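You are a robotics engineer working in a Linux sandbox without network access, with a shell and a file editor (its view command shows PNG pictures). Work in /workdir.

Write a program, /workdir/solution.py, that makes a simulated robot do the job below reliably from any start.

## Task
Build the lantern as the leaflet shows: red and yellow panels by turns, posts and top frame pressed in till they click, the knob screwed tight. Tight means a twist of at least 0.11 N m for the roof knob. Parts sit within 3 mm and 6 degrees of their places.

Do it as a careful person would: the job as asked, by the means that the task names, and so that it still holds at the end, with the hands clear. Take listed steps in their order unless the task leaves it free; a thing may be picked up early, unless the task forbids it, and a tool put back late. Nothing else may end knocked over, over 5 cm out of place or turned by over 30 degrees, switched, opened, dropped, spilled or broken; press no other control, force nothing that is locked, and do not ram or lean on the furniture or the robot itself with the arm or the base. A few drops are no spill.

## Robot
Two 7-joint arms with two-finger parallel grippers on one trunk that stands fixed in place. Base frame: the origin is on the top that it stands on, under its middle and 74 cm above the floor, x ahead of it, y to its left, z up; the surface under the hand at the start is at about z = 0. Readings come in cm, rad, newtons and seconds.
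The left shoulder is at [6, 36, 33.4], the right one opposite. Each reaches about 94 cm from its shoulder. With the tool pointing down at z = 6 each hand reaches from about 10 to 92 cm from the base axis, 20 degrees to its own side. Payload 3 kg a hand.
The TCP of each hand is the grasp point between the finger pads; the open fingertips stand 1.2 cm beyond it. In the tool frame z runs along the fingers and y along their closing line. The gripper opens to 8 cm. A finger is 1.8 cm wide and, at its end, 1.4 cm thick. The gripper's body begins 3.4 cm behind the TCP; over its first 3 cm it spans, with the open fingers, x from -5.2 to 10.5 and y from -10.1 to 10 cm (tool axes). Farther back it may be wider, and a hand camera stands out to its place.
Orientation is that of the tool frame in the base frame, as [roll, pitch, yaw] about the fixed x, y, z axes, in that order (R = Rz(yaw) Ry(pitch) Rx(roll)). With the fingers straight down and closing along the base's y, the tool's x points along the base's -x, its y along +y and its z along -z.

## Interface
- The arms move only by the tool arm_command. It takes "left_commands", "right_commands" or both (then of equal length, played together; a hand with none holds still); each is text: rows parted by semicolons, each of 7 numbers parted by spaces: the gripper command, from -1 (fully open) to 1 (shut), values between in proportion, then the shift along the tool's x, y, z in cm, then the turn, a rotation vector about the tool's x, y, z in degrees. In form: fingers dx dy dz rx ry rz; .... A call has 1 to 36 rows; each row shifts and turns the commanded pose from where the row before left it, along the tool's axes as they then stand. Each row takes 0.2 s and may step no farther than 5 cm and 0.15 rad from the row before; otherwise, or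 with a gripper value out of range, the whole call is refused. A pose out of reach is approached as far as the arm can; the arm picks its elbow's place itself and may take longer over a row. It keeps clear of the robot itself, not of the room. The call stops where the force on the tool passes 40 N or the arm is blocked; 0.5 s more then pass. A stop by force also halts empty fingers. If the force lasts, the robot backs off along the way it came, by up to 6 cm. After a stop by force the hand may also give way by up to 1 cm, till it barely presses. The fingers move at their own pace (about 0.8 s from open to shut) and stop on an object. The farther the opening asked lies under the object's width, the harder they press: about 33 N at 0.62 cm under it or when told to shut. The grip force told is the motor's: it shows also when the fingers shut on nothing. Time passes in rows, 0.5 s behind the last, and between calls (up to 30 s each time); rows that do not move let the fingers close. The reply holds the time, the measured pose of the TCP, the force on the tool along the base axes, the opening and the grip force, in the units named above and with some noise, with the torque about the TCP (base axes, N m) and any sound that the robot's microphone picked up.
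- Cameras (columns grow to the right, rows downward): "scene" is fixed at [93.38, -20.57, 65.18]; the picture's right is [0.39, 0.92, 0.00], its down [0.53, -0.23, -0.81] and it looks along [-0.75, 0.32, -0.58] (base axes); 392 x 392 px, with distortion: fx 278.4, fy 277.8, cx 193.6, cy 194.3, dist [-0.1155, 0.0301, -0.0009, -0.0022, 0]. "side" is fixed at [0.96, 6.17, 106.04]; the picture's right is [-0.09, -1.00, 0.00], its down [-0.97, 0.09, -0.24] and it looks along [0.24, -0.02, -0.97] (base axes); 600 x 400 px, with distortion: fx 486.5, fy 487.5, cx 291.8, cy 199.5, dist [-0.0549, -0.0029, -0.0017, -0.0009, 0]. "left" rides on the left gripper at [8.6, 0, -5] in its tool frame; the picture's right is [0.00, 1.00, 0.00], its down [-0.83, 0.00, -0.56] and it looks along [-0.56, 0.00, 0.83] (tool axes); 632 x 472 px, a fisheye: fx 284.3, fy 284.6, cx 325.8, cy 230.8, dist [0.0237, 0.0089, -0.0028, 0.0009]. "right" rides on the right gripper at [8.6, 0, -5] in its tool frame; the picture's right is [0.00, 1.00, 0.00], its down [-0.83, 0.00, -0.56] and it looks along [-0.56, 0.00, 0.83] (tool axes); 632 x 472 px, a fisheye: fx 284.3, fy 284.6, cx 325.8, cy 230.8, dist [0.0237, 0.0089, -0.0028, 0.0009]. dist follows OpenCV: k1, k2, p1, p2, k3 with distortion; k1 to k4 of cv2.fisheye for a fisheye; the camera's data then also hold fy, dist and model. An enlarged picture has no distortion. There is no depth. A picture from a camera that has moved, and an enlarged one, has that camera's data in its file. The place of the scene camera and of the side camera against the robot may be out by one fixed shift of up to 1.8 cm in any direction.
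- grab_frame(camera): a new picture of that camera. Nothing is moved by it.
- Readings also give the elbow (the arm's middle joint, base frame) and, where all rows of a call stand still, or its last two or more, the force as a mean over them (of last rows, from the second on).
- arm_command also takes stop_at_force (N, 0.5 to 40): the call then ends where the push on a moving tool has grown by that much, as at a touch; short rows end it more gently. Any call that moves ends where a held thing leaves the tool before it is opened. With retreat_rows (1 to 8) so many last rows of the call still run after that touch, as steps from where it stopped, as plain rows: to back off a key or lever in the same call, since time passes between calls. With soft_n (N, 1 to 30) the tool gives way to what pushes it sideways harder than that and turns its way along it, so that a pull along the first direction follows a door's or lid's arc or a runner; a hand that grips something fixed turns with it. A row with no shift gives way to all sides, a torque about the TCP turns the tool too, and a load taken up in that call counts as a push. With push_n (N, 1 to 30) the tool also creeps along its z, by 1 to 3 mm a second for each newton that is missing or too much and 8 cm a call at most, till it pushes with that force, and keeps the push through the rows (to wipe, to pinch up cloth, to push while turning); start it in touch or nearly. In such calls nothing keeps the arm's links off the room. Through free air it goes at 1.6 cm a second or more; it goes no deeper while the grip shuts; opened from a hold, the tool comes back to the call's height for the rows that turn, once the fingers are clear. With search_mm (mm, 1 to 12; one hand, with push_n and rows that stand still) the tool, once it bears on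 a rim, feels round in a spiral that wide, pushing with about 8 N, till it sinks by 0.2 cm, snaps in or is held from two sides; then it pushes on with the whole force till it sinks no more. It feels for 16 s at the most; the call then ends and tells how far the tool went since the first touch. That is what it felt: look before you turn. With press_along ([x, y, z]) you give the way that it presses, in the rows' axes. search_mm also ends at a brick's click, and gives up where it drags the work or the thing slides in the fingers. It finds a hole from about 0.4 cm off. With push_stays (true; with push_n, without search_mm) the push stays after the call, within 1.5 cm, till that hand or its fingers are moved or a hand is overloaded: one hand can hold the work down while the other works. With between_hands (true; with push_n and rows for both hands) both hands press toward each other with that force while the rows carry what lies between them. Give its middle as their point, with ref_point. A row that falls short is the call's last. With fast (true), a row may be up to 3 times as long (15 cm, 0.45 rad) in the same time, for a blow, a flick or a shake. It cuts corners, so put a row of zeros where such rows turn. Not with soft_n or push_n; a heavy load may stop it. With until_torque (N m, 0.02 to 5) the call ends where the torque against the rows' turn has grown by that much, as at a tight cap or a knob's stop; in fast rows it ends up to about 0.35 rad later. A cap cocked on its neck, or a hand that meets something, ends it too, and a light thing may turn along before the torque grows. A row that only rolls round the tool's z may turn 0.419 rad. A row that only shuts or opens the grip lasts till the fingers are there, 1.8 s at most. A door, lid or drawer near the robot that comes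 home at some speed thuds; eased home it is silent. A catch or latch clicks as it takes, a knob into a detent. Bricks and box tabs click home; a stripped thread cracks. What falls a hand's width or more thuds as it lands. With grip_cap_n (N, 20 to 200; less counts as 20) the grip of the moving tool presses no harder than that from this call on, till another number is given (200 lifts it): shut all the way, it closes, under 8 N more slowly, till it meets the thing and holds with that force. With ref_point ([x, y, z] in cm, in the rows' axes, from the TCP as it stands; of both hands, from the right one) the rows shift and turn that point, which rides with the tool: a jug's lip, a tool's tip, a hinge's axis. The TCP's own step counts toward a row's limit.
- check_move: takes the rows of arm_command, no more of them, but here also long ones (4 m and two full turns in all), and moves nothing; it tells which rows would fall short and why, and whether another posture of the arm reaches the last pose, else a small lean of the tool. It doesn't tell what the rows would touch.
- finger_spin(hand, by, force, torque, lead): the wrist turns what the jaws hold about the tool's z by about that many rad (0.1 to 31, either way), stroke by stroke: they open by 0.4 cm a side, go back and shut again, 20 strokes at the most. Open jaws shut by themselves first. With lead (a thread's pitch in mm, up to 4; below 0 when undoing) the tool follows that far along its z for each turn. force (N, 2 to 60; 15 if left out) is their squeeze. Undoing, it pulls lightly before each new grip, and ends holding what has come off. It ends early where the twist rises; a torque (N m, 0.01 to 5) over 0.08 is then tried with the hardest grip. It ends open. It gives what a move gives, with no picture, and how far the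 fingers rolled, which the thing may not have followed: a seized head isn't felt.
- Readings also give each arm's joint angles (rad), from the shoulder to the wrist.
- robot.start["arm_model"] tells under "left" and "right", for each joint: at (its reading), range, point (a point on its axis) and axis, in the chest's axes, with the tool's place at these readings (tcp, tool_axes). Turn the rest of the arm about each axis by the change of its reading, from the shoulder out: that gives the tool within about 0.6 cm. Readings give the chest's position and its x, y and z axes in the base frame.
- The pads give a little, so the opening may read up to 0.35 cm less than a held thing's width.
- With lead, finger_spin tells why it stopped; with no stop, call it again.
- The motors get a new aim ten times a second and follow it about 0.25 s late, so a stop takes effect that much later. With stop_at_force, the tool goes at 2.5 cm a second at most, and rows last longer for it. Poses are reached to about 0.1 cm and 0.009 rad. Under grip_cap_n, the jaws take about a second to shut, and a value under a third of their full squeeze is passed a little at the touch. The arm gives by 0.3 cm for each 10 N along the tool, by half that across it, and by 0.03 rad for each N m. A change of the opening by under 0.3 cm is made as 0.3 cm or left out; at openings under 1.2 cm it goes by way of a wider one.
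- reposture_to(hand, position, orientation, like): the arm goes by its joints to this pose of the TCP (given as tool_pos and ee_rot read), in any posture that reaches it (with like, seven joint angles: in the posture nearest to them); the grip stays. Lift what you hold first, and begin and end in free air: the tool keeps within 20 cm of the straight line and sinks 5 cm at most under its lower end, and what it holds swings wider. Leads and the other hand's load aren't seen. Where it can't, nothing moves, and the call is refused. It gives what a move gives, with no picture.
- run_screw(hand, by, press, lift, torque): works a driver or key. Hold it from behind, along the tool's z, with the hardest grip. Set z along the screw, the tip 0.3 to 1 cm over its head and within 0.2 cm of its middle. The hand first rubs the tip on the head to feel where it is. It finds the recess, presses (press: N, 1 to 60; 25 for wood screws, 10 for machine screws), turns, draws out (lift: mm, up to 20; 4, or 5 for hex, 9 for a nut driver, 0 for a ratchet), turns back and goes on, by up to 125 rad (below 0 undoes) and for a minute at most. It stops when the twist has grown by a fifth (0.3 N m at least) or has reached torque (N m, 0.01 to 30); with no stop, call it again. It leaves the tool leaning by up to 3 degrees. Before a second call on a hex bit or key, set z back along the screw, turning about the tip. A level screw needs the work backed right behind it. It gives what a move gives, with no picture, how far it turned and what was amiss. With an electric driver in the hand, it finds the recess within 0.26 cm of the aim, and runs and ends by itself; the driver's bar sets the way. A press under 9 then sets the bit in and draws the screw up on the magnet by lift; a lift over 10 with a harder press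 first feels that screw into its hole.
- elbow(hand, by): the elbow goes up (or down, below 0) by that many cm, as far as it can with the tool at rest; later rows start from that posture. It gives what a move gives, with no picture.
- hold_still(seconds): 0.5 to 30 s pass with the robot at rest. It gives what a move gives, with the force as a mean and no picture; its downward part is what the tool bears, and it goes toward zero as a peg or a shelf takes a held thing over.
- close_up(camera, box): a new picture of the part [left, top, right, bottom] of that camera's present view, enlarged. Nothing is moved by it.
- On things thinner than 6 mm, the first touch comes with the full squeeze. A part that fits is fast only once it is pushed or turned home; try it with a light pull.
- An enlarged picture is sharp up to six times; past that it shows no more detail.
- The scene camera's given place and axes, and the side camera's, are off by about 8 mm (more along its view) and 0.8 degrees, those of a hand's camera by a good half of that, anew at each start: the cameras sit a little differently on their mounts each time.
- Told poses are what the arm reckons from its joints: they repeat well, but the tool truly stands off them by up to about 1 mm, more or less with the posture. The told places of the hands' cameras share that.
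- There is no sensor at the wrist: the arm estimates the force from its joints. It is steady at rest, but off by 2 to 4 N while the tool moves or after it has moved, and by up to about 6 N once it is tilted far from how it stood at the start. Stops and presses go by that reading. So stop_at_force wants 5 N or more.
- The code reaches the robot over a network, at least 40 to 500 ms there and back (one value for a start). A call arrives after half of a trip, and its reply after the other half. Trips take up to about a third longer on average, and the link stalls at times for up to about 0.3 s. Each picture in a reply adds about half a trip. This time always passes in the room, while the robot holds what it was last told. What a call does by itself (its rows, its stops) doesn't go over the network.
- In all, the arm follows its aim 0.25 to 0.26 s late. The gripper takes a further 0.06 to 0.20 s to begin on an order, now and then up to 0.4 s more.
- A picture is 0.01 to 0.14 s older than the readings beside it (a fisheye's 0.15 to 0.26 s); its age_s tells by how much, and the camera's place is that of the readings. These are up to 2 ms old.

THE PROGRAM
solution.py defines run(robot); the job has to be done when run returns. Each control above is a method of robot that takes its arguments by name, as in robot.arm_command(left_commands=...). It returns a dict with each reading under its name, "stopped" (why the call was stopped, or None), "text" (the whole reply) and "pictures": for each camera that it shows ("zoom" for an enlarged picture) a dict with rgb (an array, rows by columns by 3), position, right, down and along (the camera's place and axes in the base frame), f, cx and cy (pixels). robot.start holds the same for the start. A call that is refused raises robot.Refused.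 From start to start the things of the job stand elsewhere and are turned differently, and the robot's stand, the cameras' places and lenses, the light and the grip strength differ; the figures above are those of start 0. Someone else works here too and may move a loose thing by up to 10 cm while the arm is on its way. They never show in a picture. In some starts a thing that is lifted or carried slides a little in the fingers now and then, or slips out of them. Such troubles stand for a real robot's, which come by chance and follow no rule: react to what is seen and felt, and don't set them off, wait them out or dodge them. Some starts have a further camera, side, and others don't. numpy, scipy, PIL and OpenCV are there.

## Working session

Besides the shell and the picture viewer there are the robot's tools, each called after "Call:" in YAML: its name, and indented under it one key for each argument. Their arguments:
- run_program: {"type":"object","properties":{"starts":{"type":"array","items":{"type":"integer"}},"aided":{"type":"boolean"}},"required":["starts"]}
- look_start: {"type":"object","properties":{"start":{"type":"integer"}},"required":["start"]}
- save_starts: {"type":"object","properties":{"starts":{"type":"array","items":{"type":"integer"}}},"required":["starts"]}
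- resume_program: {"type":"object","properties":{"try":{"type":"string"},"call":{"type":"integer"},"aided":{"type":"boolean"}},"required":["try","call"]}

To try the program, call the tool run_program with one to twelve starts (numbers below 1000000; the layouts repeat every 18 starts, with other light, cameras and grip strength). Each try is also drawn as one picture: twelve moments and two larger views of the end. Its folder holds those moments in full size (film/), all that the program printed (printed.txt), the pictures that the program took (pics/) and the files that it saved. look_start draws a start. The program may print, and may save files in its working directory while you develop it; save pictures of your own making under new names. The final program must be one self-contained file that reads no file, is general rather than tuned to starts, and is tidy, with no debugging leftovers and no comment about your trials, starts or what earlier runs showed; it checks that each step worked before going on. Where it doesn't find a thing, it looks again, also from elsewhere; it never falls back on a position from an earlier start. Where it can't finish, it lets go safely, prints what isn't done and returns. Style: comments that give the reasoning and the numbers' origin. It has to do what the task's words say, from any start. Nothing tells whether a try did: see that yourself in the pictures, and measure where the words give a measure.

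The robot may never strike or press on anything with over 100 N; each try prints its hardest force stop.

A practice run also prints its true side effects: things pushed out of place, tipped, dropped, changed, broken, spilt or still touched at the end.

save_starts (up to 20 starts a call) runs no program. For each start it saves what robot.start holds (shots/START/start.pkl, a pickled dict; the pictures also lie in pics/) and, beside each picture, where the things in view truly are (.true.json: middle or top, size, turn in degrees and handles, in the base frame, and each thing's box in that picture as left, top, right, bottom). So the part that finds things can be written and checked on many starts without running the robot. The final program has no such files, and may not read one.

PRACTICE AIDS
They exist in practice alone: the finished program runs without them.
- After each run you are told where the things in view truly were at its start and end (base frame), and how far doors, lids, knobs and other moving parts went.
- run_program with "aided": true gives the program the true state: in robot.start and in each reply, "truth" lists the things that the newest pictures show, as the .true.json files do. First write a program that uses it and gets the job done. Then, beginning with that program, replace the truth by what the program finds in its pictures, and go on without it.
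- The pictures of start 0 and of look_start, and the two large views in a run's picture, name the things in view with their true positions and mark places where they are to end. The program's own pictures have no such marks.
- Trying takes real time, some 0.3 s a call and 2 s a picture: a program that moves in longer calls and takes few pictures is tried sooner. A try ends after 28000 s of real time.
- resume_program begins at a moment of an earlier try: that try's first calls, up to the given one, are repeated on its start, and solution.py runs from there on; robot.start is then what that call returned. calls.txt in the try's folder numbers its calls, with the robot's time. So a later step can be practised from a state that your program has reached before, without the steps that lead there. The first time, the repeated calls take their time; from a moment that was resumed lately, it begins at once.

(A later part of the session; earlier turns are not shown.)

Call:
run_program:
  starts: [198,199,200,201,203,204,207,208,210,211,215,221]

```text
start 198: the program ran to its end; ended at 1365 s after 1170 calls; force stops 0; side effects: none; picture: runs/057_start198/film.png
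truly, at the start (base frame, cm): lantern base middle [31.3, 5.1, 1.2], turned -92.0 degrees; candle holder middle [0.1, 24.0, 1.4], turned 71.0 degrees; battery candle middle [10.7, 21.0, 3.5], turned 16.0 degrees; fish panel middle [19.4, 40.5, 6.1], turned -90.0 degrees; blossom panel middle [28.1, 40.5, 6.1], turned -90.0 degrees; fish panel middle [23.6, 40.5, 6.1], turned -90.0 degrees; blossom panel middle [32.3, 40.5, 6.1], turned -90.0 degrees; fish panel middle [36.5, 40.5, 6.1], turned -90.0 degrees; blossom panel middle [40.4, 40.5, 6.1], turned -90.0 degrees; lantern roof middle [31.5, -16.3, 2.9], turned -90.0 degrees; lantern post middle [17.6, -30.7, 6.7], turned -90.0 degrees; lantern post middle [21.8, -30.6, 6.7], turned -90.0 degrees; lantern post middle [26.0, -30.6, 6.7], turned -90.0 degrees; lantern post middle [30.2, -30.6, 6.7], turned -90.0 degrees; lantern post middle [34.4, -30.6, 6.7], turned -90.0 degrees; lantern post middle [38.6, -30.6, 6.7], turned -90.0 degrees
truly, at the end (base frame, cm): lantern base middle [31.3, 5.1, 1.2], turned -92.0 degrees; candle holder middle [31.4, 5.0, 2.6], turned -78.0 degrees; battery candle middle [31.4, 5.1, 5.0], turned -137.0 degrees; fish panel middle [24.7, 40.5, 7.0], turned -90.0 degrees; blossom panel middle [28.2, 40.5, 6.1], turned -90.0 degrees; fish panel middle [34.1, 9.3, 6.7], turned -32.0 degrees; blossom panel middle [24.4, 40.6, 7.6], turned -90.0 degrees; fish panel middle [33.8, 0.4, 6.7], turned 28.0 degrees; blossom panel middle [40.4, 40.5, 6.1], turned -90.0 degrees; lantern roof middle [31.5, -16.3, 2.9], turned -90.0 degrees; lantern post middle [26.2, 8.3, 7.3], turned 146.0 degrees; lantern post middle [31.6, 11.1, 7.3], turned -137.0 degrees; lantern post middle [26.0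, 2.3, 7.3], turned -165.0 degrees; lantern post middle [36.4, 1.8, 7.3], turned -167.0 degrees; lantern post middle [36.6, 7.8, 7.3], turned -47.0 degrees; lantern post middle [31.0, -0.9, 7.3], turned -76.0 degrees
Trying again: the red panel isn't where it was.
Trying again: the red panel isn't where it was.
Trying again: the red panel isn't where it was.
Trying again: the red panel slipped out.
Stopped: the red panel can't be found. Not put in: red panel, yellow panel, yellow panel, yellow panel, top frame, roof, knob.

start 199: the program ran to its end; ended at 2236 s after 1350 calls; force stops 0; side effects: none; picture: runs/057_start199/film.png
truly, at the start (base frame, cm): lantern base middle [41.2, 0.1, 1.2], turned -82.0 degrees; candle holder middle [26.5, 2.2, 1.4], turned -157.0 degrees; battery candle middle [17.7, 4.0, 3.5], turned 140.0 degrees; fish panel middle [28.3, 37.6, 6.1], turned -90.0 degrees; blossom panel middle [36.9, 37.6, 6.1], turned -90.0 degrees; fish panel middle [32.5, 37.6, 6.1], turned -90.0 degrees; blossom panel middle [41.1, 37.7, 6.1], turned -90.0 degrees; fish panel middle [45.3, 37.7, 6.1], turned -90.0 degrees; blossom panel middle [49.3, 37.7, 6.1], turned -90.0 degrees; lantern roof middle [34.3, -23.0, 2.9], turned -118.0 degrees; lantern post middle [27.5, -36.5, 6.7], turned -90.0 degrees; lantern post middle [31.7, -36.5, 6.7], turned -90.0 degrees; lantern post middle [35.9, -36.5, 6.7], turned -90.0 degrees; lantern post middle [40.1, -36.5, 6.7], turned -90.0 degrees; lantern post middle [44.3, -36.5, 6.7], turned -90.0 degrees; lantern post middle [48.5, -36.5, 6.7], turned -90.0 degrees
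truly, at the end (base frame, cm): lantern base middle [40.9, 0.2, 1.2], turned -79.0 degrees; candle holder middle [40.8, 0.2, 2.6], turned 127.0 degrees; battery candle middle [40.8, 0.3, 5.0], turned 1.0 degrees; fish panel middle [42.6, 5.2, 6.7], turned -18.0 degrees; blossom panel middle [46.0, 1.2, 6.7], turned -79.0 degrees; fish panel middle [44.2, -3.7, 6.7], turned -139.0 degrees; blossom panel middle [39.2, -4.7, 6.7], turned -19.0 degrees; fish panel middle [35.6, -0.8, 6.7], turned 101.0 degrees; blossom panel middle [37.4, 4.2, 6.7], turned -139.0 degrees; lantern roof middle [40.8, 0.2, 15.9], turned 72.0 degrees; lantern post middle [45.4, 4.2, 7.3], turned -17.0 degrees; lantern post middle [39.7, 6.1, 7.3], turned 72.0 degrees; lantern post middle [46.5, -1.7, 7.3], turned 133.0 degrees; lantern post middle [35.2, 2.2, 7.3], turned 162.0 degrees; lantern post middle [42.0, -5.6, 7.3], turned -62.0 degrees; lantern post middle [36.3, -3.7, 7.3], turned -125.0 degrees
Trying again: in this posture the arm couldn't lift the red panel out.
Trying again: the red panel slipped out.
Trying again: the hand met something on its way to the red panel.
The lantern is built.

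start 200: the program ran to its end; ended at 1957 s after 1185 calls; force stops 0; side effects: none; picture: runs/057_start200/film.png
truly, at the start (base frame, cm): lantern base middle [36.3, 0.5, 1.2], turned -87.0 degrees; candle holder middle [14.5, 10.1, 1.4], turned -153.0 degrees; battery candle middle [19.2, 1.2, 3.5], turned 47.0 degrees; fish panel middle [24.4, 35.5, 6.1], turned -90.0 degrees; blossom panel middle [33.0, 35.5, 6.1], turned -90.0 degrees; fish panel middle [28.6, 35.5, 6.1], turned -90.0 degrees; blossom panel middle [37.2, 35.5, 6.1], turned -90.0 degrees; fish panel middle [41.4, 35.5, 6.1], turned -90.0 degrees; blossom panel middle [45.4, 35.5, 6.1], turned -90.0 degrees; lantern roof middle [35.2, -21.5, 2.9], turned -92.0 degrees; lantern post middle [20.7, -35.2, 6.7], turned -92.0 degrees; lantern post middle [24.9, -35.4, 6.7], turned -92.0 degrees; lantern post middle [29.1, -35.6, 6.7], turned -92.0 degrees; lantern post middle [33.2, -35.7, 6.7], turned -92.0 degrees; lantern post middle [37.4, -35.9, 6.7], turned -92.0 degrees; lantern post middle [41.6, -36.1, 6.7], turned -92.0 degrees
truly, at the end (base frame, cm): lantern base middle [36.0, 0.7, 1.2], turned -85.0 degrees; candle holder middle [36.1, 0.7, 2.6], turned -96.0 degrees; battery candle middle [36.1, 0.8, 5.0], turned 142.0 degrees; fish panel middle [41.2, 1.1, 6.7], turned -85.0 degrees; blossom panel middle [39.1, -3.5, 6.7], turned 35.0 degrees; fish panel middle [33.8, -4.0, 6.7], turned -25.0 degrees; blossom panel middle [38.2, 5.4, 6.7], turned 156.0 degrees; fish panel middle [32.9, 5.0, 6.7], turned -144.0 degrees; blossom panel middle [30.9, 0.2, 6.7], turned -85.0 degrees; lantern roof middle [36.1, 0.7, 15.9], turned 46.0 degrees; lantern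 post middle [41.5, -1.8, 7.3], turned -144.0 degrees; lantern post middle [30.6, 3.2, 7.3], turned -85.0 degrees; lantern post middle [40.9, 4.2, 7.3], turned 5.0 degrees; lantern post middle [35.5, 6.7, 7.3], turned -40.0 degrees; lantern post middle [36.6, -5.3, 7.3], turned -55.0 degrees; lantern post middle [31.1, -2.8, 7.3], turned -100.0 degrees
Trying again: the hand met something on its way to the roof.
Trying again: the roof slipped out.
The lantern is built.

start 201: the program ran to its end; ended at 1495 s after 1172 calls; force stops 1, the hardest at 40 N; side effects: none; picture: runs/057_start201/film.png
truly, at the start (base frame, cm): lantern base middle [33.5, -0.4, 1.2], turned -92.0 degrees; candle holder middle [9.5, -3.6, 1.4], turned -133.0 degrees; battery candle middle [46.9, 44.3, 3.5], turned 135.0 degrees; fish panel middle [23.0, 35.3, 6.1], turned -91.0 degrees; blossom panel middle [31.7, 35.2, 6.1], turned -91.0 degrees; fish panel middle [27.2, 35.2, 6.1], turned -91.0 degrees; blossom panel middle [35.9, 35.1, 6.1], turned -91.0 degrees; fish panel middle [40.1, 35.1, 6.1], turned -91.0 degrees; blossom panel middle [44.0, 35.1, 6.1], turned -91.0 degrees; lantern roof middle [36.5, -22.2, 2.9], turned -90.0 degrees; lantern post middle [22.5, -36.5, 6.7], turned -90.0 degrees; lantern post middle [26.7, -36.5, 6.7], turned -90.0 degrees; lantern post middle [30.9, -36.5, 6.7], turned -90.0 degrees; lantern post middle [35.1, -36.5, 6.7], turned -90.0 degrees; lantern post middle [39.3, -36.5, 6.7], turned -90.0 degrees; lantern post middle [43.5, -36.5, 6.7], turned -90.0 degrees
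truly, at the end (base frame, cm): lantern base middle [33.6, -0.4, 1.2], turned -90.0 degrees; candle holder middle [33.7, -0.4, 2.6], turned 177.0 degrees; battery candle middle [33.7, -0.3, 5.0], turned 165.0 degrees; fish panel middle [36.3, 4.1, 6.7], turned -30.0 degrees; blossom panel middle [38.8, -0.3, 6.7], turned -90.0 degrees; fish panel middle [36.2, -4.9, 6.7], turned 31.0 degrees; blossom panel middle [31.1, -4.9, 6.7], turned -30.0 degrees; fish panel middle [28.4, -0.4, 6.7], turned -90.0 degrees; blossom panel middle [30.9, 4.2, 6.7], turned -150.0 degrees; lantern roof middle [33.7, -0.3, 15.9], turned 168.0 degrees; lantern post middle [38.8, 2.7, 7.3], turned -109.0 degrees; lantern post middle [38.8, -3.3, 7.3], turned -75.0 degrees; lantern post middle [33.6, 5.6, 7.3], turned -135.0 degrees; lantern post middle [28.4, 2.6, 7.3], turned -29.0 degrees; lantern post middle [33.7, -6.4, 7.3], turned -60.0 degrees; lantern post middle [28.4, -3.4, 7.3], turned -15.0 degrees
Trying again: the knob slipped out.
The lantern is built.

start 203: the program ran to its end; ended at 1721 s after 1038 calls; force stops 0; side effects: none; picture: runs/057_start203/film.png
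truly, at the start (base frame, cm): lantern base middle [38.5, -10.6, 1.2], turned -92.0 degrees; candle holder middle [23.2, -9.7, 1.4], turned -132.0 degrees; battery candle middle [18.3, 15.1, 3.5], turned 35.0 degrees; fish panel middle [28.3, 27.2, 6.1], turned -90.0 degrees; blossom panel middle [37.0, 27.1, 6.1], turned -90.0 degrees; fish panel middle [32.5, 27.2, 6.1], turned -90.0 degrees; blossom panel middle [41.2, 27.1, 6.1], turned -90.0 degrees; fish panel middle [45.4, 27.1, 6.1], turned -90.0 degrees; blossom panel middle [49.3, 27.1, 6.1], turned -90.0 degrees; lantern roof middle [41.2, -31.8, 2.9], turned -90.0 degrees; lantern post middle [27.2, -46.1, 6.7], turned -90.0 degrees; lantern post middle [31.4, -46.1, 6.7], turned -90.0 degrees; lantern post middle [35.6, -46.1, 6.7], turned -90.0 degrees; lantern post middle [39.8, -46.1, 6.7], turned -90.0 degrees; lantern post middle [44.0, -46.2, 6.7], turned -90.0 degrees; lantern post middle [48.2, -46.2, 6.7], turned -90.0 degrees
truly, at the end (base frame, cm): lantern base middle [38.6, -10.3, 1.2], turned -89.0 degrees; candle holder middle [38.5, -10.3, 2.6], turned 147.0 degrees; battery candle middle [38.6, -10.3, 5.0], turned -144.0 degrees; fish panel middle [41.3, -14.8, 6.7], turned 30.0 degrees; blossom panel middle [44.0, -10.3, 6.7], turned -89.0 degrees; fish panel middle [41.2, -5.8, 6.7], turned -30.0 degrees; blossom panel middle [36.0, -14.8, 6.7], turned -29.0 degrees; fish panel middle [33.4, -10.4, 6.7], turned -89.0 degrees; blossom panel middle [36.0, -5.8, 6.7], turned -149.0 degrees; lantern roof middle [38.6, -10.3, 15.9], turned -120.0 degrees; lantern post middle [33.5, -13.4, 7.3], turned -104.0 degrees; lantern post middle [43.8, -7.3, 7.3], turned -59.0 degrees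; lantern post middle [38.7, -16.3, 7.3], turned -73.0 degrees; lantern post middle [33.4, -7.4, 7.3], turned -43.0 degrees; lantern post middle [38.6, -4.3, 7.3], turned -74.0 degrees; lantern post middle [43.8, -13.3, 7.3], turned 167.0 degrees
The lantern is built.

start 204: the program ran to its end; ended at 1886 s after 1240 calls; force stops 0; side effects: none; picture: runs/057_start204/film.png
truly, at the start (base frame, cm): lantern base middle [35.8, 0.6, 1.2], turned -85.0 degrees; candle holder middle [60.6, 40.7, 1.4], turned -104.0 degrees; battery candle middle [13.2, 25.3, 3.5], turned -119.0 degrees; fish panel middle [24.4, 35.5, 6.1], turned -90.0 degrees; blossom panel middle [33.1, 35.5, 6.1], turned -90.0 degrees; fish panel middle [28.6, 35.5, 6.1], turned -90.0 degrees; blossom panel middle [37.3, 35.5, 6.1], turned -90.0 degrees; fish panel middle [41.5, 35.5, 6.1], turned -90.0 degrees; blossom panel middle [45.4, 35.5, 6.1], turned -90.0 degrees; lantern roof middle [36.1, -21.6, 2.9], turned -89.0 degrees; lantern post middle [22.4, -36.2, 6.7], turned -89.0 degrees; lantern post middle [26.6, -36.1, 6.7], turned -89.0 degrees; lantern post middle [30.8, -36.0, 6.7], turned -89.0 degrees; lantern post middle [35.0, -36.0, 6.7], turned -89.0 degrees; lantern post middle [39.2, -35.9, 6.7], turned -89.0 degrees; lantern post middle [43.4, -35.8, 6.7], turned -89.0 degrees
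truly, at the end (base frame, cm): lantern base middle [35.9, 0.6, 1.2], turned -83.0 degrees; candle holder middle [35.9, 0.6, 2.6], turned -147.0 degrees; battery candle middle [35.9, 0.8, 5.0], turned -53.0 degrees; fish panel middle [38.9, -3.6, 6.7], turned -143.0 degrees; blossom panel middle [40.9, 1.2, 6.7], turned -83.0 degrees; fish panel middle [37.9, 5.4, 6.7], turned -24.0 degrees; blossom panel middle [33.8, -4.1, 6.7], turned 157.0 degrees; fish panel middle [30.7, 0.0, 6.7], turned -83.0 degrees; blossom panel middle [32.9, 4.9, 6.7], turned -144.0 degrees; lantern roof middle [35.9, 0.7, 15.9], turned 12.0 degrees; lantern post middle [41.4, -1.7, 7.3], turned -158.0 degrees; lantern post middle [40.7, 4.2, 7.3], turned -143.0 degrees; lantern post middle [35.2, 6.6, 7.3], turned -144.0 degrees; lantern post middle [30.4, 3.0, 7.3], turned 82.0 degrees; lantern post middle [36.6, -5.3, 7.3], turned 39.0 degrees; lantern post middle [31.1, -3.0, 7.3], turned 37.0 degrees
Trying again: the candle holder slipped out.
Trying again: in this posture the arm couldn't lift the red panel out.
The lantern is built.

start 207: the program ran to its end; ended at 2100 s after 1564 calls; force stops 0; side effects: none; picture: runs/057_start207/film.png
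truly, at the start (base frame, cm): lantern base middle [27.5, 5.7, 1.2], turned -88.0 degrees; candle holder middle [9.4, 20.1, 1.4], turned -74.0 degrees; battery candle middle [12.9, -0.9, 3.5], turned -32.0 degrees; fish panel middle [19.4, 40.5, 6.1], turned -90.0 degrees; blossom panel middle [28.0, 40.5, 6.1], turned -90.0 degrees; fish panel middle [23.6, 40.5, 6.1], turned -90.0 degrees; blossom panel middle [32.2, 40.5, 6.1], turned -90.0 degrees; fish panel middle [36.4, 40.5, 6.1], turned -90.0 degrees; blossom panel middle [40.4, 40.5, 6.1], turned -90.0 degrees; lantern roof middle [31.5, -17.2, 2.9], turned -90.0 degrees; lantern post middle [17.5, -31.5, 6.7], turned -90.0 degrees; lantern post middle [21.7, -31.5, 6.7], turned -90.0 degrees; lantern post middle [25.9, -31.5, 6.7], turned -90.0 degrees; lantern post middle [30.1, -31.5, 6.7], turned -90.0 degrees; lantern post middle [34.3, -31.5, 6.7], turned -90.0 degrees; lantern post middle [38.5, -31.5, 6.7], turned -90.0 degrees
truly, at the end (base frame, cm): lantern base middle [27.7, 6.0, 1.2], turned -84.0 degrees; candle holder middle [27.8, 5.9, 2.6], turned -136.0 degrees; battery candle middle [27.8, 5.9, 5.0], turned -147.0 degrees; fish panel middle [22.6, 5.5, 6.7], turned 96.0 degrees; blossom panel middle [24.8, 10.3, 6.7], turned -144.0 degrees; fish panel middle [30.0, 10.7, 6.7], turned -24.0 degrees; blossom panel middle [25.5, 1.3, 6.7], turned -24.0 degrees; fish panel middle [30.9, 1.8, 6.7], turned -144.0 degrees; blossom panel middle [32.9, 6.4, 6.7], turned -84.0 degrees; lantern roof middle [27.8, 6.0, 15.9], turned 98.0 degrees; lantern post middle [22.3, 8.4, 7.3], turned -149.0 degrees; lantern post middle [27.2, 11.9, 7.3], turned -130.0 degrees; lantern post middle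 [22.9, 2.5, 7.3], turned 171.0 degrees; lantern post middle [32.6, 9.5, 7.3], turned 170.0 degrees; lantern post middle [33.2, 3.5, 7.3], turned 171.0 degrees; lantern post middle [28.3, 0.0, 7.3], turned -54.0 degrees
Trying again: the post doesn't go in.
The right arm keeps its posture: it found no way there; nothing moved
The lantern is built.

start 208: the program ran to its end; ended at 1839 s after 1051 calls; force stops 0; side effects: none; picture: runs/057_start208/film.png
truly, at the start (base frame, cm): lantern base middle [30.5, 4.4, 1.2], turned -86.0 degrees; candle holder middle [32.1, 52.2, 1.4], turned -133.0 degrees; battery candle middle [57.4, 30.0, 3.5], turned 157.0 degrees; fish panel middle [19.4, 40.5, 6.1], turned -90.0 degrees; blossom panel middle [28.1, 40.5, 6.1], turned -90.0 degrees; fish panel middle [23.6, 40.5, 6.1], turned -90.0 degrees; blossom panel middle [32.3, 40.5, 6.1], turned -90.0 degrees; fish panel middle [36.5, 40.5, 6.1], turned -90.0 degrees; blossom panel middle [40.4, 40.5, 6.1], turned -90.0 degrees; lantern roof middle [31.5, -17.2, 2.9], turned -90.0 degrees; lantern post middle [17.5, -31.5, 6.7], turned -90.0 degrees; lantern post middle [21.7, -31.5, 6.7], turned -90.0 degrees; lantern post middle [25.9, -31.5, 6.7], turned -90.0 degrees; lantern post middle [30.1, -31.5, 6.7], turned -90.0 degrees; lantern post middle [34.3, -31.5, 6.7], turned -90.0 degrees; lantern post middle [38.5, -31.5, 6.7], turned -90.0 degrees
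truly, at the end (base frame, cm): lantern base middle [30.4, 4.4, 1.2], turned -85.0 degrees; candle holder middle [30.4, 4.4, 2.6], turned 114.0 degrees; battery candle middle [30.6, 4.4, 5.0], turned -150.0 degrees; fish panel middle [17.9, 41.3, 6.1], turned -93.0 degrees; blossom panel middle [26.8, 40.8, 6.1], turned -93.0 degrees; fish panel middle [25.3, 40.3, 5.9], turned -93.0 degrees; blossom panel middle [22.8, 40.7, 5.1], turned -93.0 degrees; fish panel middle [33.3, 0.1, 6.7], turned -145.0 degrees; blossom panel middle [43.0, 40.4, 1.7], turned -89.0 degrees; lantern roof middle [31.5, -17.2, 2.9], turned -90.0 degrees; lantern post middle [25.0, 7.0, 7.3], turned 155.0 degrees; lantern post middle [29.9, 10.4, 7.3], turned -113.0 degrees; lantern post middle [35.3, 7.8, 7.3], turned -160.0 degrees; lantern post middle [35.8, 1.9, 7.3], turned 80.0 degrees; lantern post middle [30.9, -1.5, 7.3], turned -41.0 degrees; lantern post middle [25.5, 1.0, 7.3], turned -54.0 degrees
Trying again: the candle slipped out.
Trying again: the red panel isn't where it was.
Trying again: the red panel isn't where it was.
Trying again: the red panel isn't where it was.
Trying again: the red panel isn't where it was.
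Stopped: the red panel can't be found. Not put in: red panel, red panel, yellow panel, yellow panel, yellow panel, top frame, roof, knob.

start 210: the program ran to its end; ended at 1882 s after 1311 calls; force stops 0; side effects: none; picture: runs/057_start210/film.png
truly, at the start (base frame, cm): lantern base middle [32.5, -0.9, 1.2], turned -87.0 degrees; candle holder middle [5.0, 8.2, 1.4], turned -172.0 degrees; battery candle middle [20.5, 5.9, 3.5], turned -101.0 degrees; fish panel middle [23.8, 37.8, 6.1], turned -95.0 degrees; blossom panel middle [32.4, 37.0, 6.1], turned -95.0 degrees; fish panel middle [28.0, 37.4, 6.1], turned -95.0 degrees; blossom panel middle [36.6, 36.6, 6.1], turned -95.0 degrees; fish panel middle [40.8, 36.3, 6.1], turned -95.0 degrees; blossom panel middle [44.7, 35.9, 6.1], turned -95.0 degrees; lantern roof middle [36.5, -22.2, 2.9], turned -90.0 degrees; lantern post middle [22.5, -36.5, 6.7], turned -90.0 degrees; lantern post middle [26.7, -36.5, 6.7], turned -90.0 degrees; lantern post middle [30.9, -36.5, 6.7], turned -90.0 degrees; lantern post middle [35.1, -36.5, 6.7], turned -90.0 degrees; lantern post middle [39.3, -36.5, 6.7], turned -90.0 degrees; lantern post middle [43.5, -36.5, 6.7], turned -90.0 degrees
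truly, at the end (base frame, cm): lantern base middle [32.3, -1.0, 1.2], turned -85.0 degrees; candle holder middle [32.3, -1.0, 2.6], turned 12.0 degrees; battery candle middle [32.4, -1.0, 5.0], turned 9.0 degrees; fish panel middle [34.4, 3.6, 6.7], turned 155.0 degrees; blossom panel middle [37.5, -0.5, 6.7], turned -84.0 degrees; fish panel middle [35.4, -5.3, 6.7], turned 35.0 degrees; blossom panel middle [30.1, -5.7, 6.7], turned 155.0 degrees; fish panel middle [27.1, -1.4, 6.7], turned -85.0 degrees; blossom panel middle [29.2, 3.2, 6.7], turned 35.0 degrees; lantern roof middle [32.3, -1.0, 15.9], turned -84.0 degrees; lantern post middle [37.2, 2.5, 7.3], turned -55.0 degrees; lantern post middle [37.7, -3.5, 7.3], turned -71.0 degrees; lantern post middle [31.8, 5.0, 7.3], turned -130.0 degrees; lantern post middle [26.9, 1.6, 7.3], turned -40.0 degrees; lantern post middle [27.4, -4.4, 7.3], turned -10.0 degrees; top frame middle [32.3, -1.0, 15.8], turned 95.0 degrees
Trying again: the right arm didn't get through.
Trying again: the candle isn't where it was.
Trying again: in this posture the arm couldn't lift the post out.
The lantern is built.

start 211: the program ran to its end; ended at 2190 s after 1269 calls; force stops 0; side effects: none; picture: runs/057_start211/film.png
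truly, at the start (base frame, cm): lantern base middle [39.4, -6.1, 1.2], turned -89.0 degrees; candle holder middle [18.1, 17.8, 1.4], turned -63.0 degrees; battery candle middle [20.0, -1.0, 3.5], turned -52.0 degrees; fish panel middle [29.4, 30.5, 6.1], turned -90.0 degrees; blossom panel middle [38.0, 30.5, 6.1], turned -90.0 degrees; fish panel middle [33.6, 30.5, 6.1], turned -90.0 degrees; blossom panel middle [42.2, 30.5, 6.1], turned -90.0 degrees; fish panel middle [46.4, 30.5, 6.1], turned -90.0 degrees; blossom panel middle [50.4, 30.5, 6.1], turned -90.0 degrees; lantern roof middle [41.5, -27.2, 2.9], turned -90.0 degrees; lantern post middle [27.5, -41.5, 6.7], turned -90.0 degrees; lantern post middle [31.7, -41.5, 6.7], turned -90.0 degrees; lantern post middle [35.9, -41.5, 6.7], turned -90.0 degrees; lantern post middle [40.1, -41.5, 6.7], turned -90.0 degrees; lantern post middle [44.3, -41.5, 6.7], turned -90.0 degrees; lantern post middle [48.5, -41.5, 6.7], turned -90.0 degrees
truly, at the end (base frame, cm): lantern base middle [39.3, -5.9, 1.2], turned -88.0 degrees; candle holder middle [39.4, -5.9, 2.6], turned -8.0 degrees; battery candle middle [39.4, -5.8, 5.0], turned 130.0 degrees; fish panel middle [42.0, -10.3, 6.7], turned 33.0 degrees; blossom panel middle [44.3, -5.7, 6.7], turned -88.0 degrees; fish panel middle [41.7, -1.3, 6.7], turned -28.0 degrees; blossom panel middle [36.8, -10.5, 6.7], turned -28.0 degrees; fish panel middle [34.1, -6.2, 6.7], turned 91.0 degrees; blossom panel middle [36.7, -1.6, 6.7], turned -148.0 degrees; lantern roof middle [39.3, -5.9, 15.9], turned -179.0 degrees; lantern post middle [44.4, -2.7, 7.3], turned -57.0 degrees; lantern post middle [39.1, 0.1, 7.3], turned -30.0 degrees; lantern post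 middle [34.2, -9.1, 7.3], turned -103.0 degrees; lantern post middle [44.6, -8.7, 7.3], turned 137.0 degrees; lantern post middle [39.5, -11.9, 7.3], turned 168.0 degrees; lantern post middle [34.0, -3.1, 7.3], turned -87.0 degrees
Trying again: the knob slipped out.
The lantern is built.

start 215: the program ran to its end; ended at 1983 s after 1459 calls; force stops 0; side effects: none; picture: runs/057_start215/film.png
truly, at the start (base frame, cm): lantern base middle [27.8, -5.6, 1.2], turned -84.0 degrees; candle holder middle [42.5, 37.6, 1.4], turned -62.0 degrees; battery candle middle [0.2, 11.6, 3.5], turned -55.0 degrees; fish panel middle [19.4, 30.3, 6.1], turned -89.0 degrees; blossom panel middle [27.5, 30.4, 6.1], turned -89.0 degrees; fish panel middle [23.6, 30.4, 6.1], turned -90.0 degrees; blossom panel middle [31.7, 30.5, 6.1], turned -89.0 degrees; fish panel middle [35.9, 30.5, 6.1], turned -89.0 degrees; blossom panel middle [40.4, 30.5, 6.1], turned -90.0 degrees; lantern roof middle [31.1, -26.2, 2.9], turned 95.0 degrees; lantern post middle [17.5, -41.5, 6.7], turned -90.0 degrees; lantern post middle [21.7, -41.5, 6.7], turned -90.0 degrees; lantern post middle [25.9, -41.5, 6.7], turned -90.0 degrees; lantern post middle [30.1, -41.5, 6.7], turned -90.0 degrees; lantern post middle [34.3, -41.5, 6.7], turned -90.0 degrees; lantern post middle [38.5, -41.5, 6.7], turned -90.0 degrees
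truly, at the end (base frame, cm): lantern base middle [27.6, -5.5, 1.2], turned -80.0 degrees; candle holder middle [27.6, -5.4, 2.6], turned -130.0 degrees; battery candle middle [27.7, -5.4, 5.0], turned -31.0 degrees; fish panel middle [22.5, -6.4, 6.7], turned -80.0 degrees; blossom panel middle [25.9, -10.3, 6.7], turned -20.0 degrees; fish panel middle [30.8, -9.5, 6.7], turned 40.0 degrees; blossom panel middle [32.5, -4.8, 6.7], turned -80.0 degrees; fish panel middle [29.4, -0.6, 6.7], turned 160.0 degrees; blossom panel middle [24.2, -1.5, 6.7], turned -140.0 degrees; lantern roof middle [27.6, -5.5, 15.9], turned -51.0 degrees; lantern post middle [23.0, -9.3, 7.3], turned 70.0 degrees; lantern post middle [32.2, -1.7, 7.3], turned -36.0 degrees; lantern post middle [26.6, 0.4, 7.3], turned -21.0 degrees; lantern post middle [28.6, -11.4, 7.3], turned -51.0 degrees; lantern post middle [33.2, -7.6, 7.3], turned -52.0 degrees; lantern post middle [22.0, -3.4, 7.3], turned -22.0 degrees
The lantern is built.

start 221: the program ran to its end; ended at 1506 s after 980 calls; force stops 1, the hardest at 40 N; side effects: none; picture: runs/057_start221/film.png
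truly, at the start (base frame, cm): lantern base middle [38.5, -10.5, 1.2], turned -92.0 degrees; candle holder middle [23.2, -9.7, 1.4], turned -132.0 degrees; battery candle middle [18.2, 15.1, 3.5], turned 35.0 degrees; fish panel middle [28.3, 27.2, 6.1], turned -90.0 degrees; blossom panel middle [36.9, 27.2, 6.1], turned -90.0 degrees; fish panel middle [32.5, 27.2, 6.1], turned -90.0 degrees; blossom panel middle [41.1, 27.1, 6.1], turned -90.0 degrees; fish panel middle [45.3, 27.1, 6.1], turned -90.0 degrees; blossom panel middle [49.3, 27.1, 6.1], turned -90.0 degrees; lantern roof middle [41.2, -31.8, 2.9], turned -90.0 degrees; lantern post middle [27.2, -46.1, 6.7], turned -90.0 degrees; lantern post middle [31.4, -46.1, 6.7], turned -90.0 degrees; lantern post middle [35.6, -46.1, 6.7], turned -90.0 degrees; lantern post middle [39.8, -46.1, 6.7], turned -90.0 degrees; lantern post middle [44.0, -46.1, 6.7], turned -90.0 degrees; lantern post middle [48.2, -46.1, 6.7], turned -90.0 degrees
truly, at the end (base frame, cm): lantern base middle [38.6, -10.6, 1.2], turned -90.0 degrees; candle holder middle [38.6, -10.6, 2.6], turned -9.0 degrees; battery candle middle [38.6, -10.7, 5.0], turned -144.0 degrees; fish panel middle [41.2, -5.9, 6.7], turned 150.0 degrees; blossom panel middle [43.8, -10.5, 6.7], turned -89.0 degrees; fish panel middle [41.2, -15.1, 6.7], turned -150.0 degrees; blossom panel middle [36.0, -15.1, 6.7], turned 150.0 degrees; fish panel middle [33.4, -10.6, 6.7], turned -89.0 degrees; blossom panel middle [36.0, -6.1, 6.7], turned -149.0 degrees; lantern roof middle [38.7, -10.6, 15.9], turned -125.0 degrees; lantern post middle [33.4, -13.6, 7.3], turned -104.0 degrees; lantern post middle [43.8, -7.6, 7.3], turned -59.0 degrees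; lantern post middle [38.6, -16.6, 7.3], turned -75.0 degrees; lantern post middle [33.4, -7.6, 7.3], turned -44.0 degrees; lantern post middle [38.5, -4.6, 7.3], turned -89.0 degrees; lantern post middle [43.8, -13.6, 7.3], turned -45.0 degrees
The lantern is built.
```

```bash
cd /workdir; grep -n "=====\|SETBACK" runs/057_start208/log.txt | cut -c1-150; echo; grep -n "=====\|SETBACK" runs/057_start198/log.txt | cut -c1-150
```

```text
42: 106 ===== candle holder (32.08 52.35 0.00 T0.0 y-5.6) 113.0 call 71
77: 186 ===== candle (57.31 30.10 0.00 T0.0 y-2.2) 205.0 call 133
107: 223 SETBACK the candle slipped out
108: 223 ===== candle (51.36 29.87 1.80 t90.0 h-180 y0) 251.7 call 163
138: 270 ===== post (38.30 -31.42 0.60 T0.0 y89.7) 309.3 call 206
156: 306 ===== post (34.10 -31.40 0.60 T0.0 y89.7) 360.5 call 236
176: 347 ===== post (29.90 -31.37 0.60 T0.0 y89.7) 414.5 call 268
196: 382 ===== post (25.70 -31.35 0.60 T0.0 y89.7) 461.1 call 297
215: 421 ===== post (21.50 -31.33 0.60 T0.0 y89.7) 505.3 call 325
239: 474 ===== post (17.30 -31.31 0.60 T0.0 y89.7) 564.6 call 362
256: 520 ===== red panel (36.32 40.42 0.60 T0.0 y90.1) 615.6 call 388
262: 530 SETBACK the red panel isn't where it was
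263: 530 ===== red panel (36.32 40.42 0.60 T0.0 y90.1) 632.1 call 399
301: 592 ===== red panel (23.72 40.40 0.60 T0.0 y90.1) 701.9 call 449
307: 601 SETBACK the red panel isn't where it was
308: 601 ===== red panel (23.72 40.40 0.60 T0.0 y90.1) 714.2 call 458
331: 659 ===== red panel (36.32 40.42 0.60 T0.0 y90.1) 775.6 call 494
337: 668 SETBACK the red panel isn't where it was
338: 668 ===== red panel (36.32 40.42 0.60 T0.0 y90.1) 787.5 call 503
394: 779 ===== red panel (23.72 40.40 0.60 T0.0 y90.1) 881.3 call 561
400: 791 SETBACK the red panel isn't where it was
401: 791 ===== red panel (23.72 40.40 0.60 T0.0 y90.1) 893.9 call 572
553: 970 ===== red panel (19.52 40.40 0.60 T0.0 y90.1) 1070.3 call 675
554: 970 ===== red panel (17.55 41.37 12.71 t2.6 h172 y87) 1070.3 call 675
736:1265 ===== red panel (18.13 41.38 0.55 T2.6 y87.0) 1393.3 call 847

42:  93 ===== candle holder (0.53 23.96 0.00 T0.0 y-8.4) 104.0 call 71
132: 342 ===== candle holder (0.14 23.92 -0.08 T0.5 y-2.8) 257.0 call 354
188: 443 ===== candle holder (46.00 54.00 0.00 T0.0 y75.0) 358.4 call 465
220: 504 ===== candle (40.00 -51.00 0.00 T0.0 y45.0) 430.1 call 513
245: 551 ===== post (38.27 -30.44 0.60 T0.0 y89.8) 488.6 call 554
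266: 584 ===== post (34.07 -30.42 0.60 T0.0 y89.8) 526.7 call 583
284: 620 ===== post (29.87 -30.41 0.60 T0.0 y89.8) 573.2 call 612
305: 650 ===== post (25.67 -30.39 0.60 T0.0 y89.8) 608.6 call 641
323: 689 ===== post (21.47 -30.37 0.60 T0.0 y89.8) 650.6 call 667
341: 726 ===== post (17.27 -30.36 0.60 T0.0 y89.8) 690.5 call 695
362: 774 ===== red panel (36.57 40.31 0.60 T0.0 y89.9) 740.8 call 726
382: 822 ===== red panel (23.97 40.34 0.60 T0.0 y89.9) 788.2 call 759
422: 886 ===== red panel (36.41 40.39 0.60 T0.0 y89.8) 849.3 call 809
428: 897 SETBACK the red panel isn't where it was
429: 897 ===== red panel (36.41 40.39 0.60 T0.0 y89.8) 863.0 call 818
472: 971 ===== red panel (19.77 40.34 0.60 T0.0 y89.9) 939.1 call 873
493:1006 ===== red panel (35.60 40.40 0.52 T0.0 y90.1) 981.4 call 902
497:1011 SETBACK the red panel isn't where it was
498:1011 ===== red panel (35.60 40.40 0.52 T0.0 y90.1) 987.9 call 908
564:1136 ===== red panel (23.70 40.45 0.60 T0.0 y90.0) 1096.3 call 985
570:1143 SETBACK the red panel isn't where it was
571:1143 ===== red panel (23.70 40.45 0.60 T0.0 y90.0) 1107.1 call 996
597:1215 SETBACK the red panel slipped out
598:1215 ===== red panel (25.22 40.32 0.15 t90.0 h-180 y45) 1150.3 call 1059
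```

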